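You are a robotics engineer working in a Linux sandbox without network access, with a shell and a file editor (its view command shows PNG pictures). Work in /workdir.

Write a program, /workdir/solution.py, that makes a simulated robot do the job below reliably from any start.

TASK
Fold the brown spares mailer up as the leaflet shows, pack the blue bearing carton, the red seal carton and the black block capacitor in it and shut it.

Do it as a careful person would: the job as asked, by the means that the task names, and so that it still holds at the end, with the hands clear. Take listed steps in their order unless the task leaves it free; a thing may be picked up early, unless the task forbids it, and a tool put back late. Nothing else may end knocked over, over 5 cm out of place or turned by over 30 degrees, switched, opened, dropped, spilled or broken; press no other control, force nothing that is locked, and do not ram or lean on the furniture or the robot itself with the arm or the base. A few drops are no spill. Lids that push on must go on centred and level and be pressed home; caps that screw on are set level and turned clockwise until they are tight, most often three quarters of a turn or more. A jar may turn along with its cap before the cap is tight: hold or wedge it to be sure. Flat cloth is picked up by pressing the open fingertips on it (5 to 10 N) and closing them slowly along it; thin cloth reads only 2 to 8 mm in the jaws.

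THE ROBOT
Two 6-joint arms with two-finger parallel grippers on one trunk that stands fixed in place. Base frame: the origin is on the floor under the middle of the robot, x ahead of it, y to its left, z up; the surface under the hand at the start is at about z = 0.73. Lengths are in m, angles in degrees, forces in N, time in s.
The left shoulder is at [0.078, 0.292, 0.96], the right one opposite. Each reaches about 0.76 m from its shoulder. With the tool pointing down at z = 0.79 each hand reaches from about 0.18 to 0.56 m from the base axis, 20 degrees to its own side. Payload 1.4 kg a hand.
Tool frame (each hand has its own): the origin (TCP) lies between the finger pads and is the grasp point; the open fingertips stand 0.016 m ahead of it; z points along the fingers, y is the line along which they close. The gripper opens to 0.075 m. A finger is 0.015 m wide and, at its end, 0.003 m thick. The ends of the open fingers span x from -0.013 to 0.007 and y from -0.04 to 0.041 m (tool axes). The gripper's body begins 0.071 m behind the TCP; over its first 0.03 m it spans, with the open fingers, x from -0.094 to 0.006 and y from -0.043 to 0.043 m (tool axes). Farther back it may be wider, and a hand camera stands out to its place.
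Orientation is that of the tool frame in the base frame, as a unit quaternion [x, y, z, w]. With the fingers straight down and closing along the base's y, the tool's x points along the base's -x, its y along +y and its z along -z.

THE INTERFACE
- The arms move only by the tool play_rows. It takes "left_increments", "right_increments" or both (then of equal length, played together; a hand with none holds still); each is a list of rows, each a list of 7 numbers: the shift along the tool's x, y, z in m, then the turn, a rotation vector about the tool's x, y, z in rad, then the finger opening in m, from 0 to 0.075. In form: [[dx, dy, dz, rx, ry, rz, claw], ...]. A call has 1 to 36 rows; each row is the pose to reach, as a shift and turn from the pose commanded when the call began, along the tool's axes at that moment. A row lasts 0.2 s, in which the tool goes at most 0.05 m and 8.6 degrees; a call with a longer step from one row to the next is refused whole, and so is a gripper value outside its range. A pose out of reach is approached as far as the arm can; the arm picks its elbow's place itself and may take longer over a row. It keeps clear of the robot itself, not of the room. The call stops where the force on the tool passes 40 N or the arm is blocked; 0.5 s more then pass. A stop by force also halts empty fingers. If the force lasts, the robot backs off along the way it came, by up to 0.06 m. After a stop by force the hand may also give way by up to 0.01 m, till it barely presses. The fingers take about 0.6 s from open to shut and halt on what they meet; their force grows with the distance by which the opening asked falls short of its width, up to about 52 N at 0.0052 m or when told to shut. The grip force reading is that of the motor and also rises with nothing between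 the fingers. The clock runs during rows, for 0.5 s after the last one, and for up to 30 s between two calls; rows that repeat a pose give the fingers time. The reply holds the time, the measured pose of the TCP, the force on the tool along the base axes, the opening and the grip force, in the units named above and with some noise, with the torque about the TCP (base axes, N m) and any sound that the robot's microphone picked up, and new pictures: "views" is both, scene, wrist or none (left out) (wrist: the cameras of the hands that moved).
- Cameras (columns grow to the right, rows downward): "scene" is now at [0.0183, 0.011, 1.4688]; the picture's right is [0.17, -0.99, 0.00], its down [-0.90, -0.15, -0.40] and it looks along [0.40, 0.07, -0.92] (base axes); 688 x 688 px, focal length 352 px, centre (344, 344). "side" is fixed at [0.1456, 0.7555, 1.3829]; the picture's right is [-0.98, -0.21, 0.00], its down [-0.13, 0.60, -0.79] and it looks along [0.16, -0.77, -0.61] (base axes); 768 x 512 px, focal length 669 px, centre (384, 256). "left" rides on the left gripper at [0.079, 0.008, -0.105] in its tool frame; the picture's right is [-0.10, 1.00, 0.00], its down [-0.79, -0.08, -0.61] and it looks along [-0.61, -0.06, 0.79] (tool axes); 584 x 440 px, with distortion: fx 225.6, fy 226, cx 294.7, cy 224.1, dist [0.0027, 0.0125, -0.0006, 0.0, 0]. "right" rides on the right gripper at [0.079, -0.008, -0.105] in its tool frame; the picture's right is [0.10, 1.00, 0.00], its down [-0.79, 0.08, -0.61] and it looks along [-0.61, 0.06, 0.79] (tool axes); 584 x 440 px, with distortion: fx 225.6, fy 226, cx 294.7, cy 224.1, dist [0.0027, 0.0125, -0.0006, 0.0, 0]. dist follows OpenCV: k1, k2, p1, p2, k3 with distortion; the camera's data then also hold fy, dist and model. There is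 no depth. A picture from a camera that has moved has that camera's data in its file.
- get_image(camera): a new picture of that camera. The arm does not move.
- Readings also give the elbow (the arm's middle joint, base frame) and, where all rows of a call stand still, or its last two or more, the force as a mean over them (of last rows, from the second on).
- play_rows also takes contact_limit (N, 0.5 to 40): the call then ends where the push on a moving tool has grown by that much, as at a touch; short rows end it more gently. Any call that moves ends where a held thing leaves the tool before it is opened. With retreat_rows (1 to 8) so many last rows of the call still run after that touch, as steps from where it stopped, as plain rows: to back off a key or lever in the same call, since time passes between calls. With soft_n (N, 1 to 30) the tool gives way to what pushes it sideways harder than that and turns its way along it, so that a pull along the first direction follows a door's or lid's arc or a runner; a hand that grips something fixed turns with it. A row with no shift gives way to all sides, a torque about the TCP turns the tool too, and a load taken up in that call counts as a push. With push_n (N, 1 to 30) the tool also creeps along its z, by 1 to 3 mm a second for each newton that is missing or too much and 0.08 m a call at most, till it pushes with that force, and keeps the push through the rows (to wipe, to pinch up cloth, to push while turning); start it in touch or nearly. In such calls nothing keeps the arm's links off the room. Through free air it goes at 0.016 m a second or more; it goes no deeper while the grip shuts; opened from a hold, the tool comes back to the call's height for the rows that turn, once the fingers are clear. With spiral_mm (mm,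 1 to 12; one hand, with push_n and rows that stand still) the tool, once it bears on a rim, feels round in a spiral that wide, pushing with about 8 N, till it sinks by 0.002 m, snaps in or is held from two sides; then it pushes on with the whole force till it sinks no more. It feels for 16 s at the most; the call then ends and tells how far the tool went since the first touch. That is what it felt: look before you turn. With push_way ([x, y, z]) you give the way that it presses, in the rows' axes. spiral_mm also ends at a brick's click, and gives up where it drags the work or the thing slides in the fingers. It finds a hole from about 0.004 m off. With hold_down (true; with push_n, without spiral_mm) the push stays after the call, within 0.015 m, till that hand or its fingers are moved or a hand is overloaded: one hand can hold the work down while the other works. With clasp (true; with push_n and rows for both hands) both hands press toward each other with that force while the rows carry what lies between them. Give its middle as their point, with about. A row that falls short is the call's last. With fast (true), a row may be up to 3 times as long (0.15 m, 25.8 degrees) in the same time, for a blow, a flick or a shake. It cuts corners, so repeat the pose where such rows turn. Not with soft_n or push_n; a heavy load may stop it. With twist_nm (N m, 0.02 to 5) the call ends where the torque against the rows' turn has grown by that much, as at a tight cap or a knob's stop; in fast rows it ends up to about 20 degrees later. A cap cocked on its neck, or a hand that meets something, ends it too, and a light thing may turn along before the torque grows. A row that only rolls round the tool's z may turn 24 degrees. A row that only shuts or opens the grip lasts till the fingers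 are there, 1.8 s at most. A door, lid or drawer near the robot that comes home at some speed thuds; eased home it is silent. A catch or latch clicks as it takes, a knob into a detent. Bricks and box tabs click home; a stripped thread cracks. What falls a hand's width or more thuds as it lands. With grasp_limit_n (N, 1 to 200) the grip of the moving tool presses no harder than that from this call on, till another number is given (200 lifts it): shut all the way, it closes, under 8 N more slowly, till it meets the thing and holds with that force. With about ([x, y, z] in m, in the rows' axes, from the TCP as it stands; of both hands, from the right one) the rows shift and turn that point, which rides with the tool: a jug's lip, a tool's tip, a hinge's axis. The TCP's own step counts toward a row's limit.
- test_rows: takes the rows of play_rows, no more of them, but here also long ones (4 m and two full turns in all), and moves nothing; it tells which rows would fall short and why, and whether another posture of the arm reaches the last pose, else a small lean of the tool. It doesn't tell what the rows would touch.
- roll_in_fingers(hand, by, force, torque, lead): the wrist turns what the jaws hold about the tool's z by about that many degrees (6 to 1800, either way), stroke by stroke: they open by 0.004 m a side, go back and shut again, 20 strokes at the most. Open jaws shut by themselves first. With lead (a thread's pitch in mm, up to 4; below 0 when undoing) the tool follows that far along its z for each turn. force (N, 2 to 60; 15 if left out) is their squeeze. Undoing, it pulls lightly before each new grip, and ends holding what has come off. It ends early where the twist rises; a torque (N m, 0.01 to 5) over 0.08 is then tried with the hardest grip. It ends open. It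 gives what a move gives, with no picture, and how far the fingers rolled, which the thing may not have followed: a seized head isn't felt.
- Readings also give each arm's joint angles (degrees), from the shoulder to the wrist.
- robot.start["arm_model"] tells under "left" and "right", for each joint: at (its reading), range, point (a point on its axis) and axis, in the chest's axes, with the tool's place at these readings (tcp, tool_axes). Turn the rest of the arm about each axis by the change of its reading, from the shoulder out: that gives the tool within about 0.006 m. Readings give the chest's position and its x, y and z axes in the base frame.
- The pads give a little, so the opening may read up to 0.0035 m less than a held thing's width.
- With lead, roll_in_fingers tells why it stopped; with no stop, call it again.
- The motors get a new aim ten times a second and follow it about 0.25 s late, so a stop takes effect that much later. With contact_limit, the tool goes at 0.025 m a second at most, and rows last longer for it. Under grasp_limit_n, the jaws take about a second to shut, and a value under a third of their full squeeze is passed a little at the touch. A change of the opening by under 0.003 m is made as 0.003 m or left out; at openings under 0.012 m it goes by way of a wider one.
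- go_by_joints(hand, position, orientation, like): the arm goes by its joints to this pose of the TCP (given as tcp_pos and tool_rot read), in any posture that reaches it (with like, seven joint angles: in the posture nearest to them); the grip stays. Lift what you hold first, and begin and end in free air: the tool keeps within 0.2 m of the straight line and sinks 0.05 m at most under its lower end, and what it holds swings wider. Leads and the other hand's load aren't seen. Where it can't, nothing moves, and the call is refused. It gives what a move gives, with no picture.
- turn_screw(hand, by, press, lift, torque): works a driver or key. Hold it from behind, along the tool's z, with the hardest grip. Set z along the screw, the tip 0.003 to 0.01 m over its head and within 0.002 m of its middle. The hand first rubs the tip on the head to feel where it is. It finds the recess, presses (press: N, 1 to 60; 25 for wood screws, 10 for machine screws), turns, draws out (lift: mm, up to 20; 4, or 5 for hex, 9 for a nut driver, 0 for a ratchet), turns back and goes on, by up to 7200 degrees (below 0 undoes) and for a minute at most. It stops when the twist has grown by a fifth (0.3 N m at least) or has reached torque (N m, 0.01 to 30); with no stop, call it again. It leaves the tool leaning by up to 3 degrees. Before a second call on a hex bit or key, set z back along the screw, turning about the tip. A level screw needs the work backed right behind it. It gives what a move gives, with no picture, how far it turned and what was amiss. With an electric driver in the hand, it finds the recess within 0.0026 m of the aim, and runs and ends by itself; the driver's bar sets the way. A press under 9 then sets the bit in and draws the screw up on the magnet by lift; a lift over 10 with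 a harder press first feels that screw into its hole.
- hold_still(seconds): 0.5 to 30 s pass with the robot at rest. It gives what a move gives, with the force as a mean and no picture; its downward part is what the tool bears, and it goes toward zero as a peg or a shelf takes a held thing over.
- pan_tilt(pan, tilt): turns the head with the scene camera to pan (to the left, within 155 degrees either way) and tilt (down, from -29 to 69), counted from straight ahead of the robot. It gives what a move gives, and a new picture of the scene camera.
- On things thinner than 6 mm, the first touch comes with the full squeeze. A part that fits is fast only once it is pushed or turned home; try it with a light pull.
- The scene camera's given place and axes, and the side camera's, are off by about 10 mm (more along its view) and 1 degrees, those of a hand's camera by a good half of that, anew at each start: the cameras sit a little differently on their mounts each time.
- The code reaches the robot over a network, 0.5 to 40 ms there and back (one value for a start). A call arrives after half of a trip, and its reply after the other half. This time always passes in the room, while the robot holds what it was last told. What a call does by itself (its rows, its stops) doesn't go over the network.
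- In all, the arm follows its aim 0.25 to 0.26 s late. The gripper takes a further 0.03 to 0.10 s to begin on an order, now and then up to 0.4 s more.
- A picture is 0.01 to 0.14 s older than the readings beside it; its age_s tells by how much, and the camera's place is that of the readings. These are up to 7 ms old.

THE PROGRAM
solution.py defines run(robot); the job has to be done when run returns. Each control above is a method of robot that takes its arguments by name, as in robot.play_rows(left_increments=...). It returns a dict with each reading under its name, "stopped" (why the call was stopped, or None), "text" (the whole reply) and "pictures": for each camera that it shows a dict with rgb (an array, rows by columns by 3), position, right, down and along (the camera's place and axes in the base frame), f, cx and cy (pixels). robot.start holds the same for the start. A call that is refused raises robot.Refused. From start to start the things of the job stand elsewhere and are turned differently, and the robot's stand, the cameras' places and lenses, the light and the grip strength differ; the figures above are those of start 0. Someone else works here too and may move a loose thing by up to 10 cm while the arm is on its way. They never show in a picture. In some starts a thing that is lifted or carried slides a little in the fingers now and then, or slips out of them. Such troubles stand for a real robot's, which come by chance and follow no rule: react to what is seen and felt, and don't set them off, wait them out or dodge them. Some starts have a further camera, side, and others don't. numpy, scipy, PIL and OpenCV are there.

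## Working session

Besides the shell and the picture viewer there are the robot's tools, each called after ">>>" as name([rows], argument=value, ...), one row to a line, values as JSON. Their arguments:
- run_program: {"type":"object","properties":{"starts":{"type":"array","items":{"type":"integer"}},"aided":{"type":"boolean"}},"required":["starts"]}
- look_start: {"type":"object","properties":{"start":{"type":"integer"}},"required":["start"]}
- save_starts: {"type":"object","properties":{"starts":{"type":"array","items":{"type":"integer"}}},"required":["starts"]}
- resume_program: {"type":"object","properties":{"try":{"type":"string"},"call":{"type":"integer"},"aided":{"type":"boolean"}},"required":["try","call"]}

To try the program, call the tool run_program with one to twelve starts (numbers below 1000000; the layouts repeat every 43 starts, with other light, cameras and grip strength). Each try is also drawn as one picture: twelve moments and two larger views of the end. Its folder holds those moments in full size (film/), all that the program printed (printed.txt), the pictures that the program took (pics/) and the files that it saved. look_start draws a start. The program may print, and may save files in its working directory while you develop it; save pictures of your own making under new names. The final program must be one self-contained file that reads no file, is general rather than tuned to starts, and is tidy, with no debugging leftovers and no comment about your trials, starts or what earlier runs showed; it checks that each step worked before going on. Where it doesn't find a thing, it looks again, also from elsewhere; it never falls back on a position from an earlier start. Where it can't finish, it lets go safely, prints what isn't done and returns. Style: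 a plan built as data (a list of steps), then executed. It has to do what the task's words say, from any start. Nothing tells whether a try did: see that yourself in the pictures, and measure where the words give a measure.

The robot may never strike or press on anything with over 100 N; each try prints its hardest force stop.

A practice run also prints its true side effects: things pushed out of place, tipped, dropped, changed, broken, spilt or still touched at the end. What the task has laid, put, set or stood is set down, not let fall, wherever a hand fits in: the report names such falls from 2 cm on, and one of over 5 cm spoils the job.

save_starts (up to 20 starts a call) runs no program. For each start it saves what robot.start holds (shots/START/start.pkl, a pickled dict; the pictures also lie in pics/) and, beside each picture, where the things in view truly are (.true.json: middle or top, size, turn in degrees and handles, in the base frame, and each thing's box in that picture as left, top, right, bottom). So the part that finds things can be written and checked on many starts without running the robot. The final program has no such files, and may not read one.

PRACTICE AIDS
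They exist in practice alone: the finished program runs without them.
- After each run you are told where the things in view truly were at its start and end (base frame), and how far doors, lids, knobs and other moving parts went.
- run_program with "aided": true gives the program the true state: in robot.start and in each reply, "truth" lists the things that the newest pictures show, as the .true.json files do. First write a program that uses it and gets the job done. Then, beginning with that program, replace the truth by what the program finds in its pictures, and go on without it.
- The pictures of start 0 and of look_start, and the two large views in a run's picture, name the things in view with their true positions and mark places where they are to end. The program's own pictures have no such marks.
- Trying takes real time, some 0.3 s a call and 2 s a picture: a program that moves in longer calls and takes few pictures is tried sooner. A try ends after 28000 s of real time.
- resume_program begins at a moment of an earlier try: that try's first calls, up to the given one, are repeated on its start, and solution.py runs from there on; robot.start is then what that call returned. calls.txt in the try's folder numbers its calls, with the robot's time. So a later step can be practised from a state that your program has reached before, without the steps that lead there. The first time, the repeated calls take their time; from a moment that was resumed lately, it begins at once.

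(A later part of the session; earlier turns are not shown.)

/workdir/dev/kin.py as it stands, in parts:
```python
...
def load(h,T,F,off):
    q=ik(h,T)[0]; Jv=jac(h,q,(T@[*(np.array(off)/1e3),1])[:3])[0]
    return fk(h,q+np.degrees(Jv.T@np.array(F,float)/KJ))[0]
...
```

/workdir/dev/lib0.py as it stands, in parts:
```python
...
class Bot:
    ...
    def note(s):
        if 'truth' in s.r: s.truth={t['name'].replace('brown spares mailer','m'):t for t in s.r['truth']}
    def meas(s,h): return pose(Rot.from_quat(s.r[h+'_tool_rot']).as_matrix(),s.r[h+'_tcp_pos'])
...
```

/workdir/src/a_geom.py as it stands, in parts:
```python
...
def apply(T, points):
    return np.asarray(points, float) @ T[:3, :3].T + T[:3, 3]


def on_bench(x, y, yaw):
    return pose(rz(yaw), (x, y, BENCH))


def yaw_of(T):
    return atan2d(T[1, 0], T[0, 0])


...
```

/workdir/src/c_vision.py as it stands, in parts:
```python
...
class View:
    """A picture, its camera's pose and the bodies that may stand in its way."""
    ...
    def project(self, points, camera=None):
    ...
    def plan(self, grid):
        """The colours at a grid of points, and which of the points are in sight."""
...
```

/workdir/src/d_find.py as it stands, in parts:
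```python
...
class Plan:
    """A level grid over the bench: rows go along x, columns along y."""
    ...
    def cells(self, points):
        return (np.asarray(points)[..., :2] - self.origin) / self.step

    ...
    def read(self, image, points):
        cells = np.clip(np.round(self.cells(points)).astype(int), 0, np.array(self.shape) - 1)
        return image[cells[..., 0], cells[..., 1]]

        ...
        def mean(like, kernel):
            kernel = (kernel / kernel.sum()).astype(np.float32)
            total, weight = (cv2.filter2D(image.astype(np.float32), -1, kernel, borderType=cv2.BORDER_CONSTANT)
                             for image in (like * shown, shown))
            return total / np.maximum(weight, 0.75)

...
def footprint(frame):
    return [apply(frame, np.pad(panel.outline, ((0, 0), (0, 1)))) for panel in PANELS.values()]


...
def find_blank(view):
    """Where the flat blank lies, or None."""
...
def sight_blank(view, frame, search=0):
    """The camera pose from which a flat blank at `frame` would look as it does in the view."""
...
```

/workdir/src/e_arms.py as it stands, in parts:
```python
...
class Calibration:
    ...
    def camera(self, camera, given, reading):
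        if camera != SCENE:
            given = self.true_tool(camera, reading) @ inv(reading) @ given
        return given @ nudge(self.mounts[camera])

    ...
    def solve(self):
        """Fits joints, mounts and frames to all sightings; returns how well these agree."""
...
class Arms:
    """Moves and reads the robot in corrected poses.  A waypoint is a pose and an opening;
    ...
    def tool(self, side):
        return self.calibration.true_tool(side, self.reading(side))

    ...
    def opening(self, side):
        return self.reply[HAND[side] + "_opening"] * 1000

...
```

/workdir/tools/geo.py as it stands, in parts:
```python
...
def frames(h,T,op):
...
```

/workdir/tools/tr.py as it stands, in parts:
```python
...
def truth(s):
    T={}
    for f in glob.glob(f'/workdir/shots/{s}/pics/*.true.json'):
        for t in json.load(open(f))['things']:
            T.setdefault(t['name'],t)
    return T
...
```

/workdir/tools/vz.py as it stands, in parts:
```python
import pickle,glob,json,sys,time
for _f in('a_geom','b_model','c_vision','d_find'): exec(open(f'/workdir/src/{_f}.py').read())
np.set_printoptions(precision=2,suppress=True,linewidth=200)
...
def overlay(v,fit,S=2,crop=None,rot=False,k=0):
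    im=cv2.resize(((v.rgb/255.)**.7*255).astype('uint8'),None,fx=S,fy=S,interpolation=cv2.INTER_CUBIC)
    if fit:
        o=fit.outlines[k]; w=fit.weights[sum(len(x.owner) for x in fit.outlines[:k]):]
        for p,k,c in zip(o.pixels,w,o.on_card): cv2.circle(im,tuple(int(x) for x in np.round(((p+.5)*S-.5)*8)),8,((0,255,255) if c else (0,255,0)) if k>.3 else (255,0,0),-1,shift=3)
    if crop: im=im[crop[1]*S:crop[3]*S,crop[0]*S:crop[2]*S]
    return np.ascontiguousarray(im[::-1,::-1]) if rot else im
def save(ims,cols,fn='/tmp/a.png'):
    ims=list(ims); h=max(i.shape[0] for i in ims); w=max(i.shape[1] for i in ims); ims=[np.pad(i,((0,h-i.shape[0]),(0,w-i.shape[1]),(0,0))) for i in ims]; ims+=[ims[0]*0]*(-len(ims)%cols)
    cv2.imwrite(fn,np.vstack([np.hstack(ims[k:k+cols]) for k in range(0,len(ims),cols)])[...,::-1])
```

```bash
cd /workdir && tail -c +22001 dev/st.py
```

```text
k('shut')
    def wall_pose(s,g,up=0,F=0): return s.T(HAND_OF[g],(g*90,-8,38+up),rx(25)@Rh(g,0),(0,0,-F))
    def take_wall(s,g):
        h=HAND_OF[g]; s.go(h,[(s.wall_pose(g,60),.036),s.wall_pose(g)]); s.go(h,(None,0.),grasp_limit_n=200)
    def leave_wall(s,g):
        h=HAND_OF[g]; s.go(h,(None,.03)); s.go(h,[s.b.cmd[h]@pose(p=(0,0,-.1)),s.park(h)])
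    def turn(s,g,yaw,x=.385,y=0):
        h=HAND_OF[g]; B=pose(rz(yaw),(x,y,.73)); T=s.b.meas(h); U=pose(p=(0,0,.003)); s.go(h,[U@T,U@B@inv(s.B)@T,B@inv(s.B)@T],v=.1); s.leave_wall(g); s.look('turned')
    def pack(s,g,name,x):
        h=HAND_OF[g]; T,t=s.pick(h,name)
        if t:
            c=(T@[*TIP,1])[:3]; o=np.array([.06,-.3*g,c[2]]); D=pose(p=unit(c-o)*(.42-np.linalg.norm(c-o)))@T
            s.go(h,[pose(p=(0,0,.012))@T,pose(p=(0,0,.012))@D,D]); s.go(h,(None,.075)); s.go(h,[pose(p=(0,0,.06))@D,s.park(h)]); s.look(); T,t=s.pick(h,name)
        R=Rh(g,0,0,90); w=s.b.r[h+'_opening']
        s.go(h,[pose(p=(0,0,.1))@T,s.T(h,(g*170,-20,100),R),s.T(h,(x,-12,100),R),s.T(h,(x,-2,70),R)]); s.go(h,s.T(h,(x,-2,6),R),v=.06); s.look('in')
        s.go(h,(None,w+.008)); s.go(h,[s.T(h,(x,-2,70),R),s.T(h,(x,-15,100),R),s.T(h,(g*170,-30,110),R),s.park(h)]); s.look('out')
        it=s.b.truth.get(name); print(it and ((inv(s.B)@[*it['centre'],1])[:3]*1e3).round(), it and (it['yaw'],it['tilt']))
    def squeeze(s,top=45):
        L=s.A['lid']+s.A['b']-90
        s.both(lambda g:[s.vee(g,70,10,.04,L,54),s.vee(g,36,10,.04,L,52)]); s.look('behind wings')
        s.both(lambda g:[s.vee(g,d,f,op,L,u) for d,f,op,u in((20,24,.04,50),(0,26,.034,46),(-14,20,.028,44),(-27,14,.021,44))],v=.05); s.look('pushed')
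        s.both(lambda g:[s.vee(g,-26,4,.006,L),s.vee(g,-25,3,0.,L)],v=.03,hold=2); print(s.b.r['left_opening'],s.b.r['right_opening']); s.look('squeezed')
        s.both(lambda g:[s.vee(g,-24,3,0.,a,F=4) for a in np.linspace(L,top,5)[1:]],v=.06); s.look('lid forward')
    def vgrip(s,g,lid,tuck,tilt,r=38,op=None,x=10,off=1.5,ff=0):
        A={'b':90,'lid':lid,'tuck':tuck}; p=spot('tuck',A,(g*x,214+r,-off)); P=panel('lid',A); n=P[:3,2]; q=spot('lid',A,(0,200,-1.5)); e=rx(tilt)@[0,1,0]
        op=op or ((q-p)@n)/(e@n)/1e3
        return (s.T(HAND_OF[g],p,rx(tilt)@Rh(g,0,0,90),ff*effort('tuck',A,(0,214+r)),(0,g*op*500,16)),op)
    def tuck_in(s,g,L=45):
        h=HAND_OF[g]
        s.go(h,[s.vgrip(g,L,0,25,42,.075,off=50),s.vgrip(g,L,0,25,42,.075,off=10)]); s.look('over tuck')
        s.go(h,[s.vgrip(g,L,q,tl,40,.075,ff=1) for q,tl in((20,22),(45,15),(70,8),(88,3))],v=.06); s.look('tuck 88')
        s.go(h,s.vgrip(g,L,100,-2,38),v=.04); s.look('vee')
        s.let_wing(-g,L)
        for L,q,tl in((46,126,-12),(56,124,-17),(66,120,-17)): s.go(h,s.vgrip(g,L,q,tl,37),v=.05); s.look(f'lid {L}')
        P=lambda L,tl,F:(s.T(h,spot('lid',{'b':90,'lid':L},(g*10,176,-2)),rx(tl)@Rh(g,0,0,90),(0,0,-F),(0,-g*38.5,16)),.075)
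        s.go(h,[P(67,-12,1),P(78,-5,4),P(88,0,7)],v=.04); s.look('down'); s.go(h,pose(p=(0,0,.05))@s.b.cmd[h]); s.look('off')
    def take_wall(s,g):
        h=HAND_OF[g]; s.go(h,[(s.T(h,(g*130,-70,140),rx(25)@Rh(g,0)),.036),s.wall_pose(g)@pose(p=(0,0,-.055)),s.wall_pose(g)]); s.go(h,(None,0.),grasp_limit_n=200)
    def leave_wall(s,g):
        h=HAND_OF[g]; s.go(h,(None,.03)); s.go(h,[s.b.cmd[h]@pose(p=(0,0,-.11)),s.park(h)])
    def turn(s,g,yaw,x=.385,y=0):
        h=HAND_OF[g]; B=pose(rz(yaw),(x,y,.73)); T=s.b.meas(h); U=pose(p=(0,0,.003)); s.go(h,[U@T,U@B@inv(s.B)@T,B@inv(s.B)@T],v=.1); s.leave_wall(g); s.look('turned')
    def see(s,tag=None): B=s.B; s.look(tag); s.B=B
    def squeeze(s,top=45):
        L=s.A['lid']+s.A['b']-90
        s.both(lambda g:[s.vee(g,70,10,.04,L,54),s.vee(g,36,10,.04,L,52)]); s.see('behind wings')
        s.both(lambda g:[s.vee(g,d,f,op,L,u) for d,f,op,u in((20,24,.04,50),(0,26,.034,46),(-14,20,.028,44),(-27,14,.021,44))],v=.05); s.see('pushed')
        s.both(lambda g:[s.vee(g,-26,4,.006,L),s.vee(g,-25,3,0.,L)],v=.03,hold=2); print(s.b.r['left_opening'],s.b.r['right_opening']); s.see('squeezed')
        s.B=pose(rz(-90),(.385,0,.73)); s.both(lambda g:[s.vee(g,-24,3,0.,a,F=4) for a in np.linspace(L,top,5)[1:]],v=.06); s.see('lid forward')
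    def let_wing(s,g,L=45):
        s.go(HAND_OF[g],[s.vee(g,-18,16,.026,L),s.vee(g,0,18,.032,L,50),s.vee(g,60,18,.032,L,60)],v=.06); s.go(HAND_OF[g],s.park(HAND_OF[g])); s.see('wing free')
    def tuck_in(s,g,L=45):
        h=HAND_OF[g]; o=HAND_OF[-g]; H=s.b.cmd[o]
        s.go(h,[s.vgrip(g,L,0,25,42,.075,off=50),s.vgrip(g,L,0,25,42,.075,off=10)]); s.see('over tuck')
        S=((20,22,.075),(45,15,.075),(70,8,.075),(90,2,.075),(105,-4,.068),(118,-10,.058))
        s.b.move(**{h:[s.vgrip(g,L,q,tl,40,op,ff=1) for q,tl,op in S],o:[load(o,H,s.B[:3,:3]@(effort('tuck',{'b':90,'lid':L,'tuck':q},(0,254))*[0,-.7,0]),TIPM) for q,*_ in S]},v=.06); s.see('tuck 118')
        s.b.move(**{h:s.vgrip(g,L,124,-12,39),o:H},v=.04); s.see('vee')
        s.let_wing(-g,L)
        for L,q,tl in((56,124,-17),(66,120,-17)): s.go(h,s.vgrip(g,L,q,tl,37),v=.05); s.see(f'lid {L}')
        P=lambda L,tl,F:(s.T(h,spot('lid',{'b':90,'lid':L},(g*10,176,-2)),rx(tl)@Rh(g,0,0,90),(0,0,-F),(0,-g*38.5,16)),.075)
        s.go(h,[P(67,-12,1),P(78,-5,4),P(88,0,7)],v=.04); s.see('down'); s.go(h,pose(p=(0,0,.05))@s.b.cmd[h]); s.look('off')
    def on_tuck(s,g,lid,tuck,tilt,r=40,off=4,rest=0):
        A={'b':90,'lid':lid,'tuck':tuck}
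        return s.T(HAND_OF[g],spot('tuck',A,(g*18,214+r,-off)),rx(tilt)@Rh(g,38,0,90),effort('tuck',A,(0,214+r),rest))
    def on_lid(s,g,lid,u=65,off=6,F=(0,0,0),x=22,lean=40):
        return s.T(HAND_OF[g],spot('lid',{'b':90,'lid':lid},(g*x,114.5+u,-off)),Rh(g,lean,0,90),F)
    def tuck_in(s,g,L=45):
        h=HAND_OF[g]; o=HAND_OF[-g]; H=s.b.cmd[o]
        s.go(h,[(s.on_tuck(g,L,0,10,off=60),0),s.on_tuck(g,L,0,10,off=12)]); s.see('over tuck')
        def stroke(S,rest=0): s.b.move(**{h:[s.on_tuck(g,L,q,tl,rest=rest) for q,tl in S],o:[load(o,H,s.B[:3,:3]@(effort('tuck',{'b':90,'lid':L,'tuck':q},(0,254),rest)*[0,-.7,0]),TIPM) for q,*_ in S]},v=.06)
        stroke(((20,10),(45,10),(70,12),(90,15),(110,20),(128,22))); s.see('tuck deep')
        stroke(((105,20),(82,15)),66); s.see('tuck back')
        s.go(o,[s.vee(-g,-18,16,.026,L),s.vee(-g,0,18,.032,L,50),s.vee(-g,60,18,.032,L,60)],v=.06); s.see('wing free')
        s.go(o,[(s.T(o,(-g*150,10,160),Rh(-g,50,0,90)),0),s.on_lid(-g,L,off=50),s.on_lid(-g,L)]); s.see('on lid')
        for L,q,r in((46,102,40),(48,120,38),(57,120,35),(66,116,30)):
            s.b.move(**{h:s.on_tuck(g,L,q,22,r,rest=66),o:s.on_lid(-g,L,F=(0,-2.5,-2))},v=.05); s.see(f'lid {L} {q}')
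        s.b.move(**{h:[s.T(h,(g*18,-62,90),rx(22)@Rh(g,38,0,90)),s.T(h,(g*100,-80,150),rx(22)@Rh(g,38,0,90)),s.park(h)],o:s.on_lid(-g,L+2,F=(0,0,-3))}); s.see('tuck free')
        s.go(o,[s.on_lid(-g,78,F=(0,0,-5)),s.on_lid(-g,88,F=(0,0,-8))],v=.04); s.see('down'); s.go(o,pose(p=(0,0,.04))@s.b.cmd[o]); s.look('off')
    def let_wings(s,L=45):
        s.both(lambda g:[s.vee(g,-22,18,.024,L),s.vee(g,-8,24,.031,L-4,48),s.vee(g,10,24,.036,L-8,52),s.vee(g,60,20,.036,L-8,60)],v=.06); s.both(lambda g:s.park(HAND_OF[g])); s.look('wings free')
    def on_tuck(s,g,lid,tuck,tilt,r=40,off=4,rest=0,ff=1):
        A={'b':90,'lid':lid,'tuck':tuck}; N=effort('tuck',A,(0,214+r),rest)
        return s.T(HAND_OF[g],spot('tuck',A,(0,214+r,-off)),rx(tilt)@Rh(g,25,0,90),ff*N)
    def stop_pose(s,g,F=0,y=60,z=45): return s.T(HAND_OF[g],(0,y,z),rx(-3)@Rh(g,18,0,90),(0,-F,0))
    def tuck_steps(s,g,S,rest=0,**kw):
        s.b.move(**{HAND_OF[g]:[s.on_tuck(g,L,q,tl,r,rest=rest) for L,q,tl,r in S],HAND_OF[-g]:[s.stop_pose(-g,max(0,.8*effort('tuck',{'b':90,'lid':L,'tuck':q},(0,214+r),rest)[1])) for L,q,tl,r in S]},v=.06,**kw)
    def tuck_fold(s,g):
        h=HAND_OF[g]; o=HAND_OF[-g]; L=s.A['lid']+s.A['b']-90
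        s.b.move(**{h:[(s.T(h,(g*60,-10,260),Rh(g,25,0,90)),0),s.on_tuck(g,L,0,5,44,off=14)],o:(s.T(o,(-g*150,90,130),Rh(-g,25,0,90)),0)}); s.see('over tuck')
        s.go(h,[s.on_tuck(g,a,0,8,44,ff=0) for a in np.linspace(L,72,4)[1:]],v=.1); s.see('lid low')
        s.go(o,[s.stop_pose(-g,0,80,90),s.stop_pose(-g,0,72),s.stop_pose(-g)]); s.see('stop')
        s.tuck_steps(g,((82,12,10,44),(80,35,12,44),(76,60,15,43),(72,85,20,42))); s.see('tuck down')
        s.go(h,[s.on_tuck(g,55,60,15,44,off=12,ff=0),s.on_tuck(g,42,45,10,34,off=25,ff=0)]); s.look('tuck rest')
    def tuck_in(s,g):
        h=HAND_OF[g]; o=HAND_OF[-g]; L=s.A['lid']+s.A['b']-90; t=s.A['tuck']
        s.b.move(**{h:s.on_tuck(g,L,t,10,34,off=8,ff=0),o:s.stop_pose(-g)})
        s.tuck_steps(g,((L+6,t+15,10,34),(48,85,14,34),(46,105,18,34),(45,126,22,34)),t); s.see('tuck pushed')
        s.tuck_steps(g,((55,124,22,33),(65,120,22,32)),t); s.see('tuck low')
        s.b.move(**{h:[s.T(h,(0,-56,80),rx(22)@Rh(g,25,0,90)),s.T(h,(0,-75,90),rx(22)@Rh(g,25,0,90)),s.T(h,(0,-70,150),Rh(g,15,0,90))],o:[s.stop_pose(-g),s.stop_pose(-g,0,75),s.stop_pose(-g,0,80,130),s.park(o)]}); s.look('tuck free')
    def press(s,g,F=14):
        h=HAND_OF[g]; P=lambda L,off=1.5,F=0:s.T(h,spot('lid',{'b':90,'lid':L},(0,198,-off)),Rh(g,0,0,90),(0,0,-F))
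        s.go(h,[(P(60,25),0),P(64)]); s.go(h,[P(78,F=3),P(90,F=F)],v=.04,hold=2); s.look('pressed'); s.go(h,[P(90,50),s.park(h)]); s.look('shut')
    def on_tuck(s,g,lid,tuck,tilt,r=40,off=4,rest=0,ff=1):
        A={'b':90,'lid':lid,'tuck':tuck}; N=effort('tuck',A,(0,214+r),rest)
        return s.T(HAND_OF[g],spot('tuck',A,(0,214+r,-off)),rx(tilt)@Rh(g,36,0,90),ff*N)
    def stop_pose(s,g,F=0,y=60,z=50,x=3): return s.T(HAND_OF[g],(g*x,y,z),rx(-4)@Rh(g,35,0,90),(0,-F,0))
    def tuck_grip(s,g,lid,tuck,back=0,F=0,lean=35):
        A={'b':90,'lid':lid,'tuck':tuck}; R=rx(lid+tuck)@Rh(g,lean,0,90)
        return s.T(HAND_OF[g],spot('tuck',A,(g*42,242,0))-back*R[:,2],R,F if F else None)
    def tuck_twist(s,g,top=100,lid=-15):
        h=HAND_OF[g]; s.go(h,[(s.tuck_grip(g,0,0,70),.05),s.tuck_grip(g,0,0)]); s.go(h,(None,0.),grasp_limit_n=200); s.see('tuck held')
        s.go(h,[s.tuck_grip(g,lid*u,top*u,F=(0,1.6*u,0)) for u in (.2,.4,.6,.8,1)],hold=1); s.see('tuck twisted')
        s.go(h,[s.tuck_grip(g,lid*.5,top*.8),s.tuck_grip(g,2,top*.55)]); s.go(h,(None,.03)); s.go(h,[s.tuck_grip(g,2,top*.55,60),s.park(h)]); s.see('tuck rest')
    def wing_grip(s,g,a,lid=0,d=30,u=56,phi=58,back=0,F=0):
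        P=panel('w'+K[g],{'b':90,'lid':lid,'w'+K[g]:a}); Q=rx(max(0,-lid))@P[:3,:3]; z=Q@[-g*sind(phi),-cosd(phi),0]; x=Q@[g*cosd(phi),-sind(phi),0]
        return s.T(HAND_OF[g],(P@[g*(82.2+d),114.5+u,0,1])[:3]-back*z,frame(z,x),(0,0,-F))
    def tuck_in(s,g):
        h=HAND_OF[g]; o=HAND_OF[-g]; L=s.A['lid']+s.A['b']-90; t=s.A['tuck']
        s.b.move(**{h:[(s.T(h,(g*60,-60,230),rx(14)@Rh(g,36,0,90)),0),s.on_tuck(g,L,t,14,34,off=16,ff=0)],o:(s.stop_pose(-g,0,75,110,130),0)}); s.see('over tuck')
        s.go(h,[s.on_tuck(g,(L+50)/2,t+4,14,34,rest=t),s.on_tuck(g,52,t+10,14,34,rest=t)],v=.08); s.see('lid low')
        s.go(o,[s.stop_pose(-g,0,74,55,30),s.stop_pose(-g)]); s.see('stop')
        s.tuck_steps(g,((50,85,16,34),(47,105,19,34),(45,126,22,34)),t); s.see('tuck pushed')
        s.tuck_steps(g,((55,124,22,33),(65,120,22,32)),t); s.see('tuck low'); R=rx(22)@Rh(g,36,0,90)
        s.b.move(**{h:[s.T(h,(0,-56,80),R),s.T(h,(0,-75,90),R),s.T(h,(g*40,-75,140),R)],o:[s.stop_pose(-g),s.stop_pose(-g,0,72),s.stop_pose(-g,0,75,110,130),s.park(o)]}); s.look('tuck free')
    def wall_pose(s,g,up=0,F=0): return s.T(HAND_OF[g],(g*90,-20,40+up),rx(40)@Rh(g,0),(0,0,-F))
    def take_wall(s,g):
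        h=HAND_OF[g]; s.go(h,[(s.T(h,(g*130,-80,130),rx(40)@Rh(g,0)),.036),s.wall_pose(g)@pose(p=(0,0,-.06)),s.wall_pose(g)]); s.go(h,(None,0.),grasp_limit_n=200)
    def tuck_twist(s,g,top=92,lid=-19):
        h=HAND_OF[g]; s.go(h,[(s.tuck_grip(g,0,0,70),.05),s.tuck_grip(g,0,0)]); s.go(h,(None,0.),grasp_limit_n=200); s.see('tuck held')
        s.go(h,[s.tuck_grip(g,lid*u,top*u,F=(0,1.6*u,0)) for u in (.2,.4,.6,.8,1)],hold=1); s.see('tuck twisted')
        s.go(h,[s.tuck_grip(g,lid*.6,top*.65),s.tuck_grip(g,6,top*.52)]); s.go(h,(None,.03)); s.go(h,[s.tuck_grip(g,2,top*.55,60),s.park(h)]); s.see('tuck rest')
    def turn(s,g,yaw,x=.385,y=0,keep=False):
        h=HAND_OF[g]; B=pose(rz(yaw),(x,y,.73)); T=s.b.meas(h); U=pose(p=(0,0,.003)); s.go(h,[U@T,U@B@inv(s.B)@T,B@inv(s.B)@T],v=.1)
        if not keep: s.leave_wall(g)
        s.look('turned')
    def take_wall(s,g):
        h=HAND_OF[g]; s.go(h,[(s.T(h,(g*140,-20,125),rx(40)@Rh(g,0)),.036),s.wall_pose(g,45),s.wall_pose(g)]); s.go(h,(None,0.),grasp_limit_n=200)
    def leave_wall(s,g):
        h=HAND_OF[g]; s.go(h,(None,.03)); s.go(h,[s.wall_pose(g,45),s.T(h,(g*140,-20,125),rx(40)@Rh(g,0)),s.park(h)])
    def pack(s,g,name,x):
        h=HAND_OF[g]; T,t=s.pick(h,name)
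        if t:
            c=(T@[*TIP,1])[:3]; o=np.array([.06,-.3*g,c[2]]); D=pose(p=unit(c-o)*(.42-np.linalg.norm(c-o)))@T
            s.go(h,[pose(p=(0,0,.012))@T,pose(p=(0,0,.012))@D,D]); s.go(h,(None,.075)); s.go(h,[pose(p=(0,0,.06))@D,s.park(h)]); s.look(); T,t=s.pick(h,name)
        R=Rh(g,0,0,90); w=s.b.r[h+'_opening']; way=[s.park(h),s.T(h,(g*160,-45,130),R),s.T(h,(x,-18,100),R),s.T(h,(x,-2,70),R)]
        s.go(h,[pose(p=(0,0,.05))@T]+way); s.go(h,s.T(h,(x,-2,6),R),v=.06); s.see('in')
        s.go(h,(None,w+.008)); s.go(h,way[::-1]); s.look('out')
        it=s.b.truth.get(name); print(it and ((inv(s.B)@[*it['centre'],1])[:3]*1e3).round(), it and (it['yaw'],it.get('tilt')))
    def clamp(s,g,lid=0,u=40,deep=28):
        h=HAND_OF[g]; s.go(h,[s.vee(g,90,20,.04,lid,u+20),s.vee(g,-deep,20,.04,lid,u)]); s.go(h,(None,0.),grasp_limit_n=200); s.go(h,s.vee(g,-deep,1.5,0.,lid,u,F=4)); s.see('clamped')
    def unclamp(s,g,lid=0,u=40):
        h=HAND_OF[g]; s.go(h,(None,.03)); s.go(h,s.vee(g,75,15,.03,lid,u+15))
    def fold_wing(s,g,L=0):
        h=HAND_OF[g]
        s.go(h,[s.vee(g,75,-22,.04,L,56),s.vee(g,36,-18,.04,L,54)]); s.see('behind wing')
        s.go(h,[s.vee(g,d,f,op,L,u) for d,f,op,u in((32,6,.04,52),(20,22,.04,50),(0,26,.034,46),(-14,20,.028,44),(-27,14,.021,44))],v=.06); s.see('pushed')
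        s.go(h,[s.vee(g,-26,4,.006,L),s.vee(g,-25,3,0.,L,F=3)],v=.03,hold=2); print(s.b.r[h+'_opening']); s.see('squeezed')
    def tilt_lid(s,top=50):
        s.both(lambda g:[s.vee(g,-24,3,0.,a,F=4) for a in np.linspace(0,top,5)[1:]],v=.06); s.see('lid forward')
    def vee(s,g,d,f,op,lid=0,u=44,phi=70,F=0):
        "front finger's pad d outward of the wing's hinge and f before the lid"
        P=panel('lid',{'b':90,'lid':lid}); F=(0,0,-F) if np.isscalar(F) else F
        return (s.T(HAND_OF[g],(P@[g*(82.2+d),114.5+u,f,1])[:3],rx(max(lid,3))@Rh(g,phi,0,90),F,(0,g*op*500,16)),op)
    def fold_wing(s,g,L=0,phi=76):
        h=HAND_OF[g]; k='w'+K[g]
        def Q(q,r,op,u): return s.vee(g,r*cosd(q)+2*sind(q),r*sind(q)-3*cosd(q)*(1+cosd(q))*.5-1.5*cosd(q),op,L,u,phi,effort(k,{'b':90,'lid':L,k:q},(g*(82.2+r),170)))
        s.go(h,[s.vee(g,80,-24,.05,L,56,phi),s.vee(g,42,-20,.05,L,56,phi)]); s.see('behind wing')
        s.go(h,[Q(*a) for a in((10,42,.052,56),(30,42,.052,56),(50,42,.052,56),(70,41,.052,55),(90,40,.05,54))],v=.06); s.see('90')
        s.go(h,[Q(*a) for a in((110,38,.043,52),(130,36,.034,50),(150,34,.022,48))],v=.06); s.see('150')
        s.go(h,[s.vee(g,-32,4,.006,L,48,phi),s.vee(g,-31,3,0.,L,48,phi,F=3)],v=.03,hold=2); print(s.b.r[h+'_opening']); s.see('squeezed')
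    def tilt_lid(s,top=50):
        s.both(lambda g:[s.vee(g,-31,3,0.,a,48,76,F=4) for a in np.linspace(0,top,5)[1:]],v=.06); s.see('lid forward')
    def let_wings(s,L=45):
        s.both(lambda g:[s.vee(g,-29,20,.026,L,48,76),s.vee(g,-12,28,.035,L-4,50,76),s.vee(g,10,28,.04,L-8,54,76),s.vee(g,60,22,.04,L-8,60,76)],v=.06); s.both(lambda g:s.park(HAND_OF[g])); s.look('wings free')
    def clamp(s,g,lid=0,u=26,deep=20,phi=72):
        h=HAND_OF[g]; s.go(h,[s.vee(g,90,20,.04,lid,u+30,phi),s.vee(g,-deep,20,.04,lid,u,phi)]); s.go(h,(None,0.),grasp_limit_n=200); s.go(h,s.vee(g,-deep,1.5,0.,lid,u,phi,F=4)); s.see('clamped')
    def fold_tuck(s,g,L=0,phi=76,wait=0):
        h=HAND_OF[g]
        def Q(q,r,op,d=-34,k=1):
            off=1.5+7*sind(q)+7*max(0,cosd(q)); return s.vee(g,d,r*sind(q)-off*cosd(q),op,L,99.5+r*cosd(q)+off*sind(q),phi,k*effort('tuck',{'b':90,'lid':L,'tuck':q},(0,214+r)))
        s.go(h,[s.vee(g,80,-24,.055,L,140,phi),s.vee(g,-34,-24,.055,L,140,phi)]); s.see('behind tuck')
        s.go(h,[Q(*a) for a in((10,41,.055),(30,41,.055),(50,41,.055),(70,41,.055),(90,41,.055))],v=.06); s.see('90')
        s.go(h,[Q(*a) for a in((110,40,.05),(130,39,.042),(150,38,.028))],v=.06); s.see('150')
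        s.go(h,[s.vee(g,-34,6,.009,L,62,phi),s.vee(g,-34,5,0.,L,62,phi)],v=.03,hold=2); print(s.b.r[h+'_opening']); s.see('squeezed')
        if wait: s.b.call('hold_still',seconds=wait)
        s.go(h,[Q(150,38,.03,k=0),Q(125,40,.048,k=0),Q(100,44,.06,k=0),Q(85,48,.06,k=0),Q(85,48,.06,70,0)],v=.08); s.see('tuck rest')
    def fold_wing(s,g,L=0,phi=75):
        h=HAND_OF[g]; k='w'+K[g]
        def Q(q,r,op,u): return s.vee(g,r*cosd(q)+2*sind(q),r*sind(q)-3*cosd(q)*(1+cosd(q))*.5-1.5*cosd(q),op,L,u,phi,effort(k,{'b':90,'lid':L,k:q},(g*(82.2+r),170)))
        s.go(h,[s.vee(g,75,-24,.05,L,56,64),s.vee(g,42,-20,.05,L,56,phi)]); s.see('behind wing')
        s.go(h,[Q(*a) for a in((10,42,.052,56),(30,42,.052,56),(50,42,.052,56),(70,41,.052,55),(90,40,.05,53))],v=.06); s.see('90')
        s.go(h,[Q(*a) for a in((110,38,.043,50),(130,35,.034,47),(150,32,.022,45))],v=.06); s.see('150')
        s.go(h,[s.vee(g,-29,5,.008,L,45,phi),s.vee(g,-28,4,0.,L,45,phi,F=3)],v=.03,hold=2); print(s.b.r[h+'_opening']); s.see('squeezed')
    def tilt_lid(s,top=40):
        s.both(lambda g:[s.vee(g,-28,4,0.,a,45,76,F=4) for a in np.linspace(0,top,5)[1:]],v=.06); s.see('lid forward')
    def let_wings(s,L=40):
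        s.both(lambda g:[s.vee(g,-28,4,0.,L*.5,45,76),s.vee(g,-26,20,.026,L*.5,45,76),s.vee(g,-10,30,.04,L*.5,48,76),s.vee(g,12,30,.045,L*.5,52,76),s.vee(g,60,26,.045,L*.5,60,66)],v=.06); s.both(lambda g:s.park(HAND_OF[g])); s.look('wings free')
    def ridge(s,g,L,q,tilt,w=.044,up=0,F=0,x=15):
        c=spot('lid',{'b':90,'lid':L},(g*x,214,0)); bis=rx(L+q/2-90)@[0,0,1.]; d=(w*500-1.5/cosd((180-q)/2))/np.tan(np.radians((180-q)/2))
        return (s.T(HAND_OF[g],c-(d-up)*bis,rx(tilt)@Rh(g,10,0,90),(0,0,-F)),w)
    def shut(s,g,F=16):
        h=HAND_OF[g]; L=s.A['lid']+s.A['b']-90; q=s.A['tuck']
        s.go(h,[(s.T(h,(g*130,-20,215),Rh(g,10,0,90)),.044),s.ridge(g,L,q,0,up=55),s.ridge(g,L,q,-3,up=12)]); s.see('over ridge')
        for a,q,t,f in((35,108,0,2),(50,113,13,2),(58,115,22,3),(66,115,28,3)): s.go(h,s.ridge(g,a,q,t,F=f),v=.05); s.see(f'lid {a}')
        P=lambda L,u,tl,op,F:(s.T(h,spot('lid',{'b':90,'lid':L},(g*15,114.5+u,-1.5)),rx(tl)@Rh(g,10,0,90),(0,0,-F),(0,-g*(op*500+1.5),16)),op)
        s.go(h,[P(70,66,12,.052,3),P(75,66,2,.07,4)],v=.05); s.see('front finger clear')
        s.go(h,[P(82,68,0,.075,4),P(90,72,0,.075,6)],v=.04); s.see('down')
        s.go(h,P(90,72,0,.075,F),v=.02,hold=3); s.see('pressed')
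        s.go(h,[P(90,72,0,.075,0),(pose(p=(0,0,.06))@P(90,72,0,.075,0)[0],.075),s.park(h)]); s.look('off')
    def shut(s,g,F=16,L=None):
        h=HAND_OF[g]; L=s.A['lid']+s.A['b']-90 if L is None else L; q=s.A['tuck']; W=lambda q:.08*sind((180-q)/2)
        s.go(h,[(s.T(h,(g*130,-20,215),Rh(g,10,0,90)),.06),s.ridge(g,L,q,-10,W(q),up=55),s.ridge(g,L,q,-12,W(q),up=12)]); s.see('over ridge')
        for a,q,t,f in((35,q+4,-5,2),(45,100,5,2),(50,113,13,2),(58,115,22,3),(66,115,28,3)): s.go(h,s.ridge(g,a,q,t,W(q),F=f),v=.05); s.see(f'lid {a}')
        P=lambda L,u,tl,op,F:(s.T(h,spot('lid',{'b':90,'lid':L},(g*15,114.5+u,-1.5)),rx(tl)@Rh(g,10,0,90),(0,0,-F),(0,-g*(op*500+1.5),16)),op)
        s.go(h,[P(70,66,12,.052,3),P(75,66,2,.07,4)],v=.05); s.see('front finger clear')
        s.go(h,[P(82,68,0,.075,4),P(90,72,0,.075,6)],v=.04); s.see('down')
        s.go(h,P(90,72,0,.075,F),v=.02,hold=3); s.see('pressed')
        s.go(h,[P(90,72,0,.075,0),(pose(p=(0,0,.06))@P(90,72,0,.075,0)[0],.075),s.park(h)]); s.look('off')
```

```bash
cd /workdir && sed -i "s/for _f in('a_geom','b_model','c_vision','d_find')/for _f in('a_geom','b_model','c_vision','d_find','e_arms')/" tools/vz.py && cat > /tmp/t1.py <<'E'
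exec(open('/workdir/tools/vz.py').read())
TR={29:(420,-2,-89),13:(370,33,-99),17:(414,-34,-107),36:(461,-106,-93)}
for s in (29,13,17,36):
    pics=pickle.load(open(f'/workdir/runs/060_start{s}/cal.pkl','rb'))
    class R:
        start=pics[0][2]
        def get_image(s,camera): return {'pictures':{camera:s.pic}}
    rb=R(); A=Arms(rb); C=A.calibration
    def view(i):
        c,p,r=pics[i]; rb.pic=p; A.reply=r; return A.view({v:k for k,v in CAMERAS.items()}[c])
    t=time.time(); v=view(0); B=find_blank(v); print(s,'blank',B[:2,3],yaw_of(B),TR[s],round(time.time()-t,1))
    C.frames.append(B); views=[v]
    use=[0]+[1+k for k in (0,1,2,3,4,5,6,7)]+[18+k for k in (0,1,2,3,4,5,6,7)]
    views=[view(i) for i in use]
    for rnd in range(2):
        C.sightings=[]; sh=[]
        for v in views:
            v.pose=C.camera(v.camera,v.given,v.reading)
            cam,fit=sight_blank(v,C.frames[-1],0 if rnd or v.camera==SCENE else 40); sh.append(fit.share)
            if fit.share>.3: C.add(v,cam,fit.covariance)
        res=C.solve(); print(' share',np.array(sh),'\n res',res,'\n  frame',C.frames[0][:2,3],yaw_of(C.frames[0]),round(time.time()-t,1))
    print(C.joints,C.mounts,A.hues)
E
python /tmp/t1.py
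```

```text
29 blank [405.9 -14.4] -89.27856405643308 (420, -2, -89) 1.6
 share [0.87 0.79 0.8  0.87 0.88 0.86 0.83 0.89 0.87 0.76 0.76 0.84 0.81 0.86 0.8  0.85 0.85] 
 res [0.17 0.27 0.7  0.59 0.56 0.91 1.01 0.64 0.97 0.32 0.68 0.69 0.54 0.79 1.09 0.72 1.03] 
  frame [419.72  -8.12] -89.51367398687648 5.3
 share [0.87 0.81 0.83 0.87 0.87 0.88 0.83 0.89 0.87 0.76 0.76 0.83 0.81 0.87 0.8  0.86 0.84] 
 res [0.19 0.35 0.71 0.75 0.49 0.89 0.93 0.73 1.01 0.3  0.67 0.67 0.54 0.79 1.07 0.67 1.03] 
  frame [419.84  -8.24] -89.53007211489546 7.5
{-1: array([ 1.07, -0.8 , -0.4 , -1.06,  0.08, -1.58]), 1: array([-0.52, -1.02,  0.2 ,  0.65,  1.48,  0.68])} {0: array([-4.72,  7.44, 16.76,  0.88, -0.07,  0.31]), -1: array([-2.38,  0.33, 11.49, -0.07,  0.09,  0.45]), 1: array([ 5.55, -2.82,  5.14, -0.33,  0.1 , -0.07])} {0: (array([-0.18,  0.15], dtype=float32), array([0.17, 0.31])), -1: (array([-0.23,  0.15], dtype=float32), array([0.12, 0.31])), 1: (array([-0.19,  0.17], dtype=float32), array([0.16, 0.33]))}
13 blank [358.9   37.07] -100.34029613835557 (370, 33, -99) 1.1
 share [0.88 0.72 0.84 0.84 0.85 0.84 0.71 0.9  0.86 0.78 0.77 0.84 0.82 0.82 0.76 0.88 0.83] 
 res [0.19 1.06 1.12 1.08 0.77 1.89 1.78 0.67 1.35 0.85 0.64 0.79 1.09 1.13 1.18 0.4  0.7 ] 
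  frame [374.25  31.32] -99.7040811163306 3.3
 share [0.88 0.73 0.85 0.85 0.83 0.85 0.73 0.9  0.88 0.77 0.81 0.84 0.83 0.81 0.76 0.88 0.84] 
 res [0.2  0.94 1.05 1.13 0.69 1.65 1.78 0.72 1.34 0.9  0.59 0.76 1.13 1.12 1.13 0.4  0.74] 
  frame [374.07  31.49] -99.67553543719121 5.0
{-1: array([ 0.66, -1.71,  0.71, -2.47,  1.08, -2.18]), 1: array([ 0.27, -1.3 ,  0.02, -1.04,  1.47, -0.67])} {0: array([ 9.77, -0.65, 19.04,  0.38, -0.37, -0.51]), -1: array([-4.67,  5.03,  7.5 ,  0.02, -0.51,  0.11]), 1: array([ -2.73,   2.45, -10.19,   0.01,   0.37,   0.26])} {0: (array([-0.2 ,  0.15], dtype=float32), array([0.15, 0.31])), -1: (array([-0.14,  0.25], dtype=float32), array([0.21, 0.41])), 1: (array([-0.12,  0.23], dtype=float32), array([0.23, 0.39]))}
17 blank [401.73 -47.77] -106.03889507658029 (414, -34, -107) 1.2
 share [0.86 0.82 0.82 0.82 0.82 0.84 0.75 0.88 0.79 0.75 0.86 0.79 0.84 0.82 0.8  0.86 0.7 ] 
 res [0.14 0.5  0.65 0.7  0.57 0.69 1.2  0.47 0.55 0.45 0.97 0.62 0.57 1.05 0.72 0.62 0.49] 
  frame [416.27 -37.5 ] -107.16449536236135 3.7
 share [0.87 0.82 0.82 0.82 0.82 0.84 0.74 0.88 0.8  0.73 0.86 0.79 0.84 0.83 0.83 0.86 0.68] 
 res [0.15 0.55 0.65 0.71 0.58 0.69 1.18 0.5  0.58 0.49 0.96 0.59 0.62 1.04 0.73 0.58 0.51] 
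  frame [416.28 -37.58] -107.19282456730873 6.0
{-1: array([ 1.05, -1.17, -0.15, -1.78,  1.6 ,  2.1 ]), 1: array([-0.29, -0.81, -0.3 , -0.2 ,  0.86, -0.29])} {0: array([-3.46,  4.15, 25.67,  0.4 , -0.33,  1.39]), -1: array([ 2.33, -5.36, -8.77,  0.5 ,  0.59,  0.04]), 1: array([-2.54, -1.56,  1.66,  0.51, -0.33, -0.11])} {0: (array([-0.1 ,  0.22], dtype=float32), array([0.25, 0.38])), -1: (array([-0.12,  0.22], dtype=float32), array([0.23, 0.38])), 1: (array([-0.12,  0.23], dtype=float32), array([0.23, 0.39]))}
36 blank [ 454.36 -113.15] -92.63768981948135 (461, -106, -93) 1.1
 share [0.87 0.8  0.73 0.79 0.9  0.85 0.8  0.85 0.81 0.74 0.78 0.77 0.83 0.78 0.78 0.85 0.83] 
 res [0.12 0.43 1.   0.98 0.49 1.15 1.49 0.62 1.05 0.35 0.97 0.82 0.51 1.6  1.19 1.04 0.72] 
  frame [ 448.45 -100.76] -92.33459709586388 3.4
 share [0.87 0.8  0.73 0.79 0.9  0.84 0.8  0.85 0.8  0.75 0.76 0.7  0.84 0.82 0.78 0.85 0.83] 
 res [0.13 0.44 1.01 1.02 0.48 1.17 1.49 0.61 1.05 0.43 0.98 0.83 0.48 1.67 1.16 1.07 0.7 ] 
  frame [ 448.44 -100.65] -92.33205933128373 5.4
{-1: array([-0.1 , -1.12,  0.85,  1.97,  1.6 , -0.92]), 1: array([ 0.03, -0.45, -0.16,  2.15, -0.89,  1.17])} {0: array([ 0.11, 12.41, -2.66,  0.38, -0.81, -0.03]), -1: array([-5.02,  3.5 ,  2.79,  0.2 , -0.19,  0.21]), 1: array([ 6.42, -3.19,  7.81, -0.05,  0.31,  0.12])} {0: (array([-0.14,  0.17], dtype=float32), array([0.21, 0.33])), -1: (array([-0.2 ,  0.19], dtype=float32), array([0.15, 0.35])), 1: (array([-0.14,  0.19], dtype=float32), array([0.21, 0.35]))}
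```

```bash
cd /workdir && cat >> /tmp/t1.py <<'E'
    for i in (15,32):
        v=view(i); g=v.camera; T=A.tool(g); op=A.opening(g)
        P=np.array([(x,w*(op/2),z) for w in(-1,1) for x,z in((-7,16),(6.5,16),(7,0),(7,-10),(7,-30))]+[(6.5,w*(op/2+3),16) for w in(-1,1)])
        px=v.project(apply(T,P)); v0=v.project(apply(v.reading,P),v.given)
        S=6; im=overlay(v,None,S)
        for p,c in [(p,(0,255,0)) for p in px]+[(p,(255,0,0)) for p in v0]: cv2.circle(im,tuple(int(x) for x in np.round((p+.5)*S-.5)),3,c,-1)
        c=px[[1,6]].mean(0).astype(int); IM.append(im[(c[1]-20)*S:(c[1]+50)*S,(c[0]-45)*S:(c[0]+45)*S])
save(IM,2)
E
sed -i 's/^TR=/IM=[]\nTR=/; s/print(.*share.*$/pass/' /tmp/t1.py && python /tmp/t1.py >/dev/null; sed -n 15,22p /tmp/t1.py
```

```text
    views=[view(i) for i in use]
    for rnd in range(2):
        C.sightings=[]; sh=[]
        for v in views:
            v.pose=C.camera(v.camera,v.given,v.reading)
            cam,fit=sight_blank(v,C.frames[-1],0 if rnd or v.camera==SCENE else 40); sh.append(fit.share)
            if fit.share>.3: C.add(v,cam,fit.covariance)
        res=C.solve(); pass
```

View /tmp/a.png

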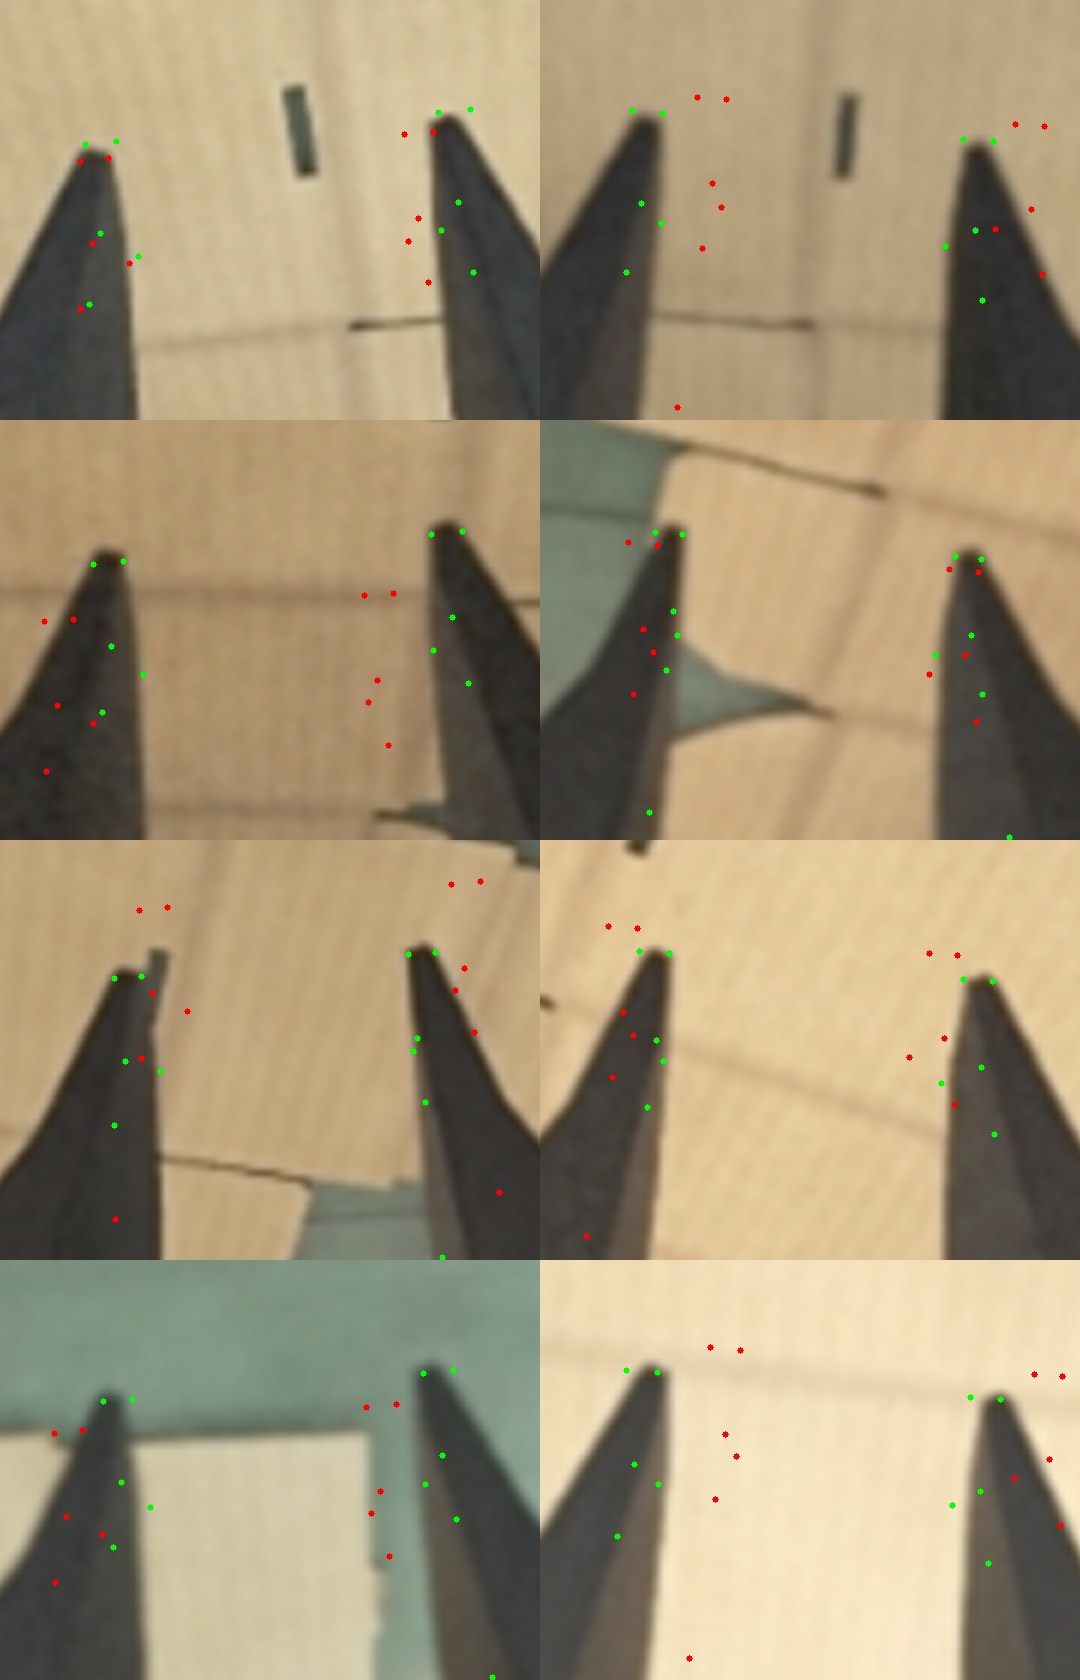

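```bash
cd /workdir && cat > /tmp/t2.py <<'E'
exec(open('/workdir/tools/vz.py').read())
sys.path.insert(0,'/workdir/tools'); from tr import truth
ims=[]
for s in range(43):
    T=truth(s); pl=Plan((60,900),(-620,720),6); 
    st=pickle.load(open(f'/workdir/shots/{s}/start.pkl','rb')); v=View(st['pictures']['scene'])
    col,sh=v.plan(pl.grid); im=np.ascontiguousarray(((col/255)**.7*255).astype('uint8')*sh[...,None])
    m=T['brown spares mailer']; B=on_bench(m['centre'][0]*1e3,m['centre'][1]*1e3,m['yaw'])
    for p in footprint(B): cv2.polylines(im,[np.round(pl.cells(p)[:,::-1]).astype(np.int32)],True,(255,255,0),1)
    for n,t in T.items():
        if 'mailer' in n: continue
        c=(0,0,255) if 'blue' in n else (255,0,0) if 'red' in n else (255,0,255) if 'capac' in n else (255,255,255)
        cv2.circle(im,tuple(np.round(pl.cells(np.array(t['centre'])*1e3)[::-1]).astype(int).tolist()),4,c,-1)
    im=np.ascontiguousarray(im[::-1,::-1]); cv2.putText(im,str(s),(2,14),0,.5,(0,255,255),1); ims.append(im)
save(ims,7)
E
python /tmp/t2.py
```

```text
(no output)
```

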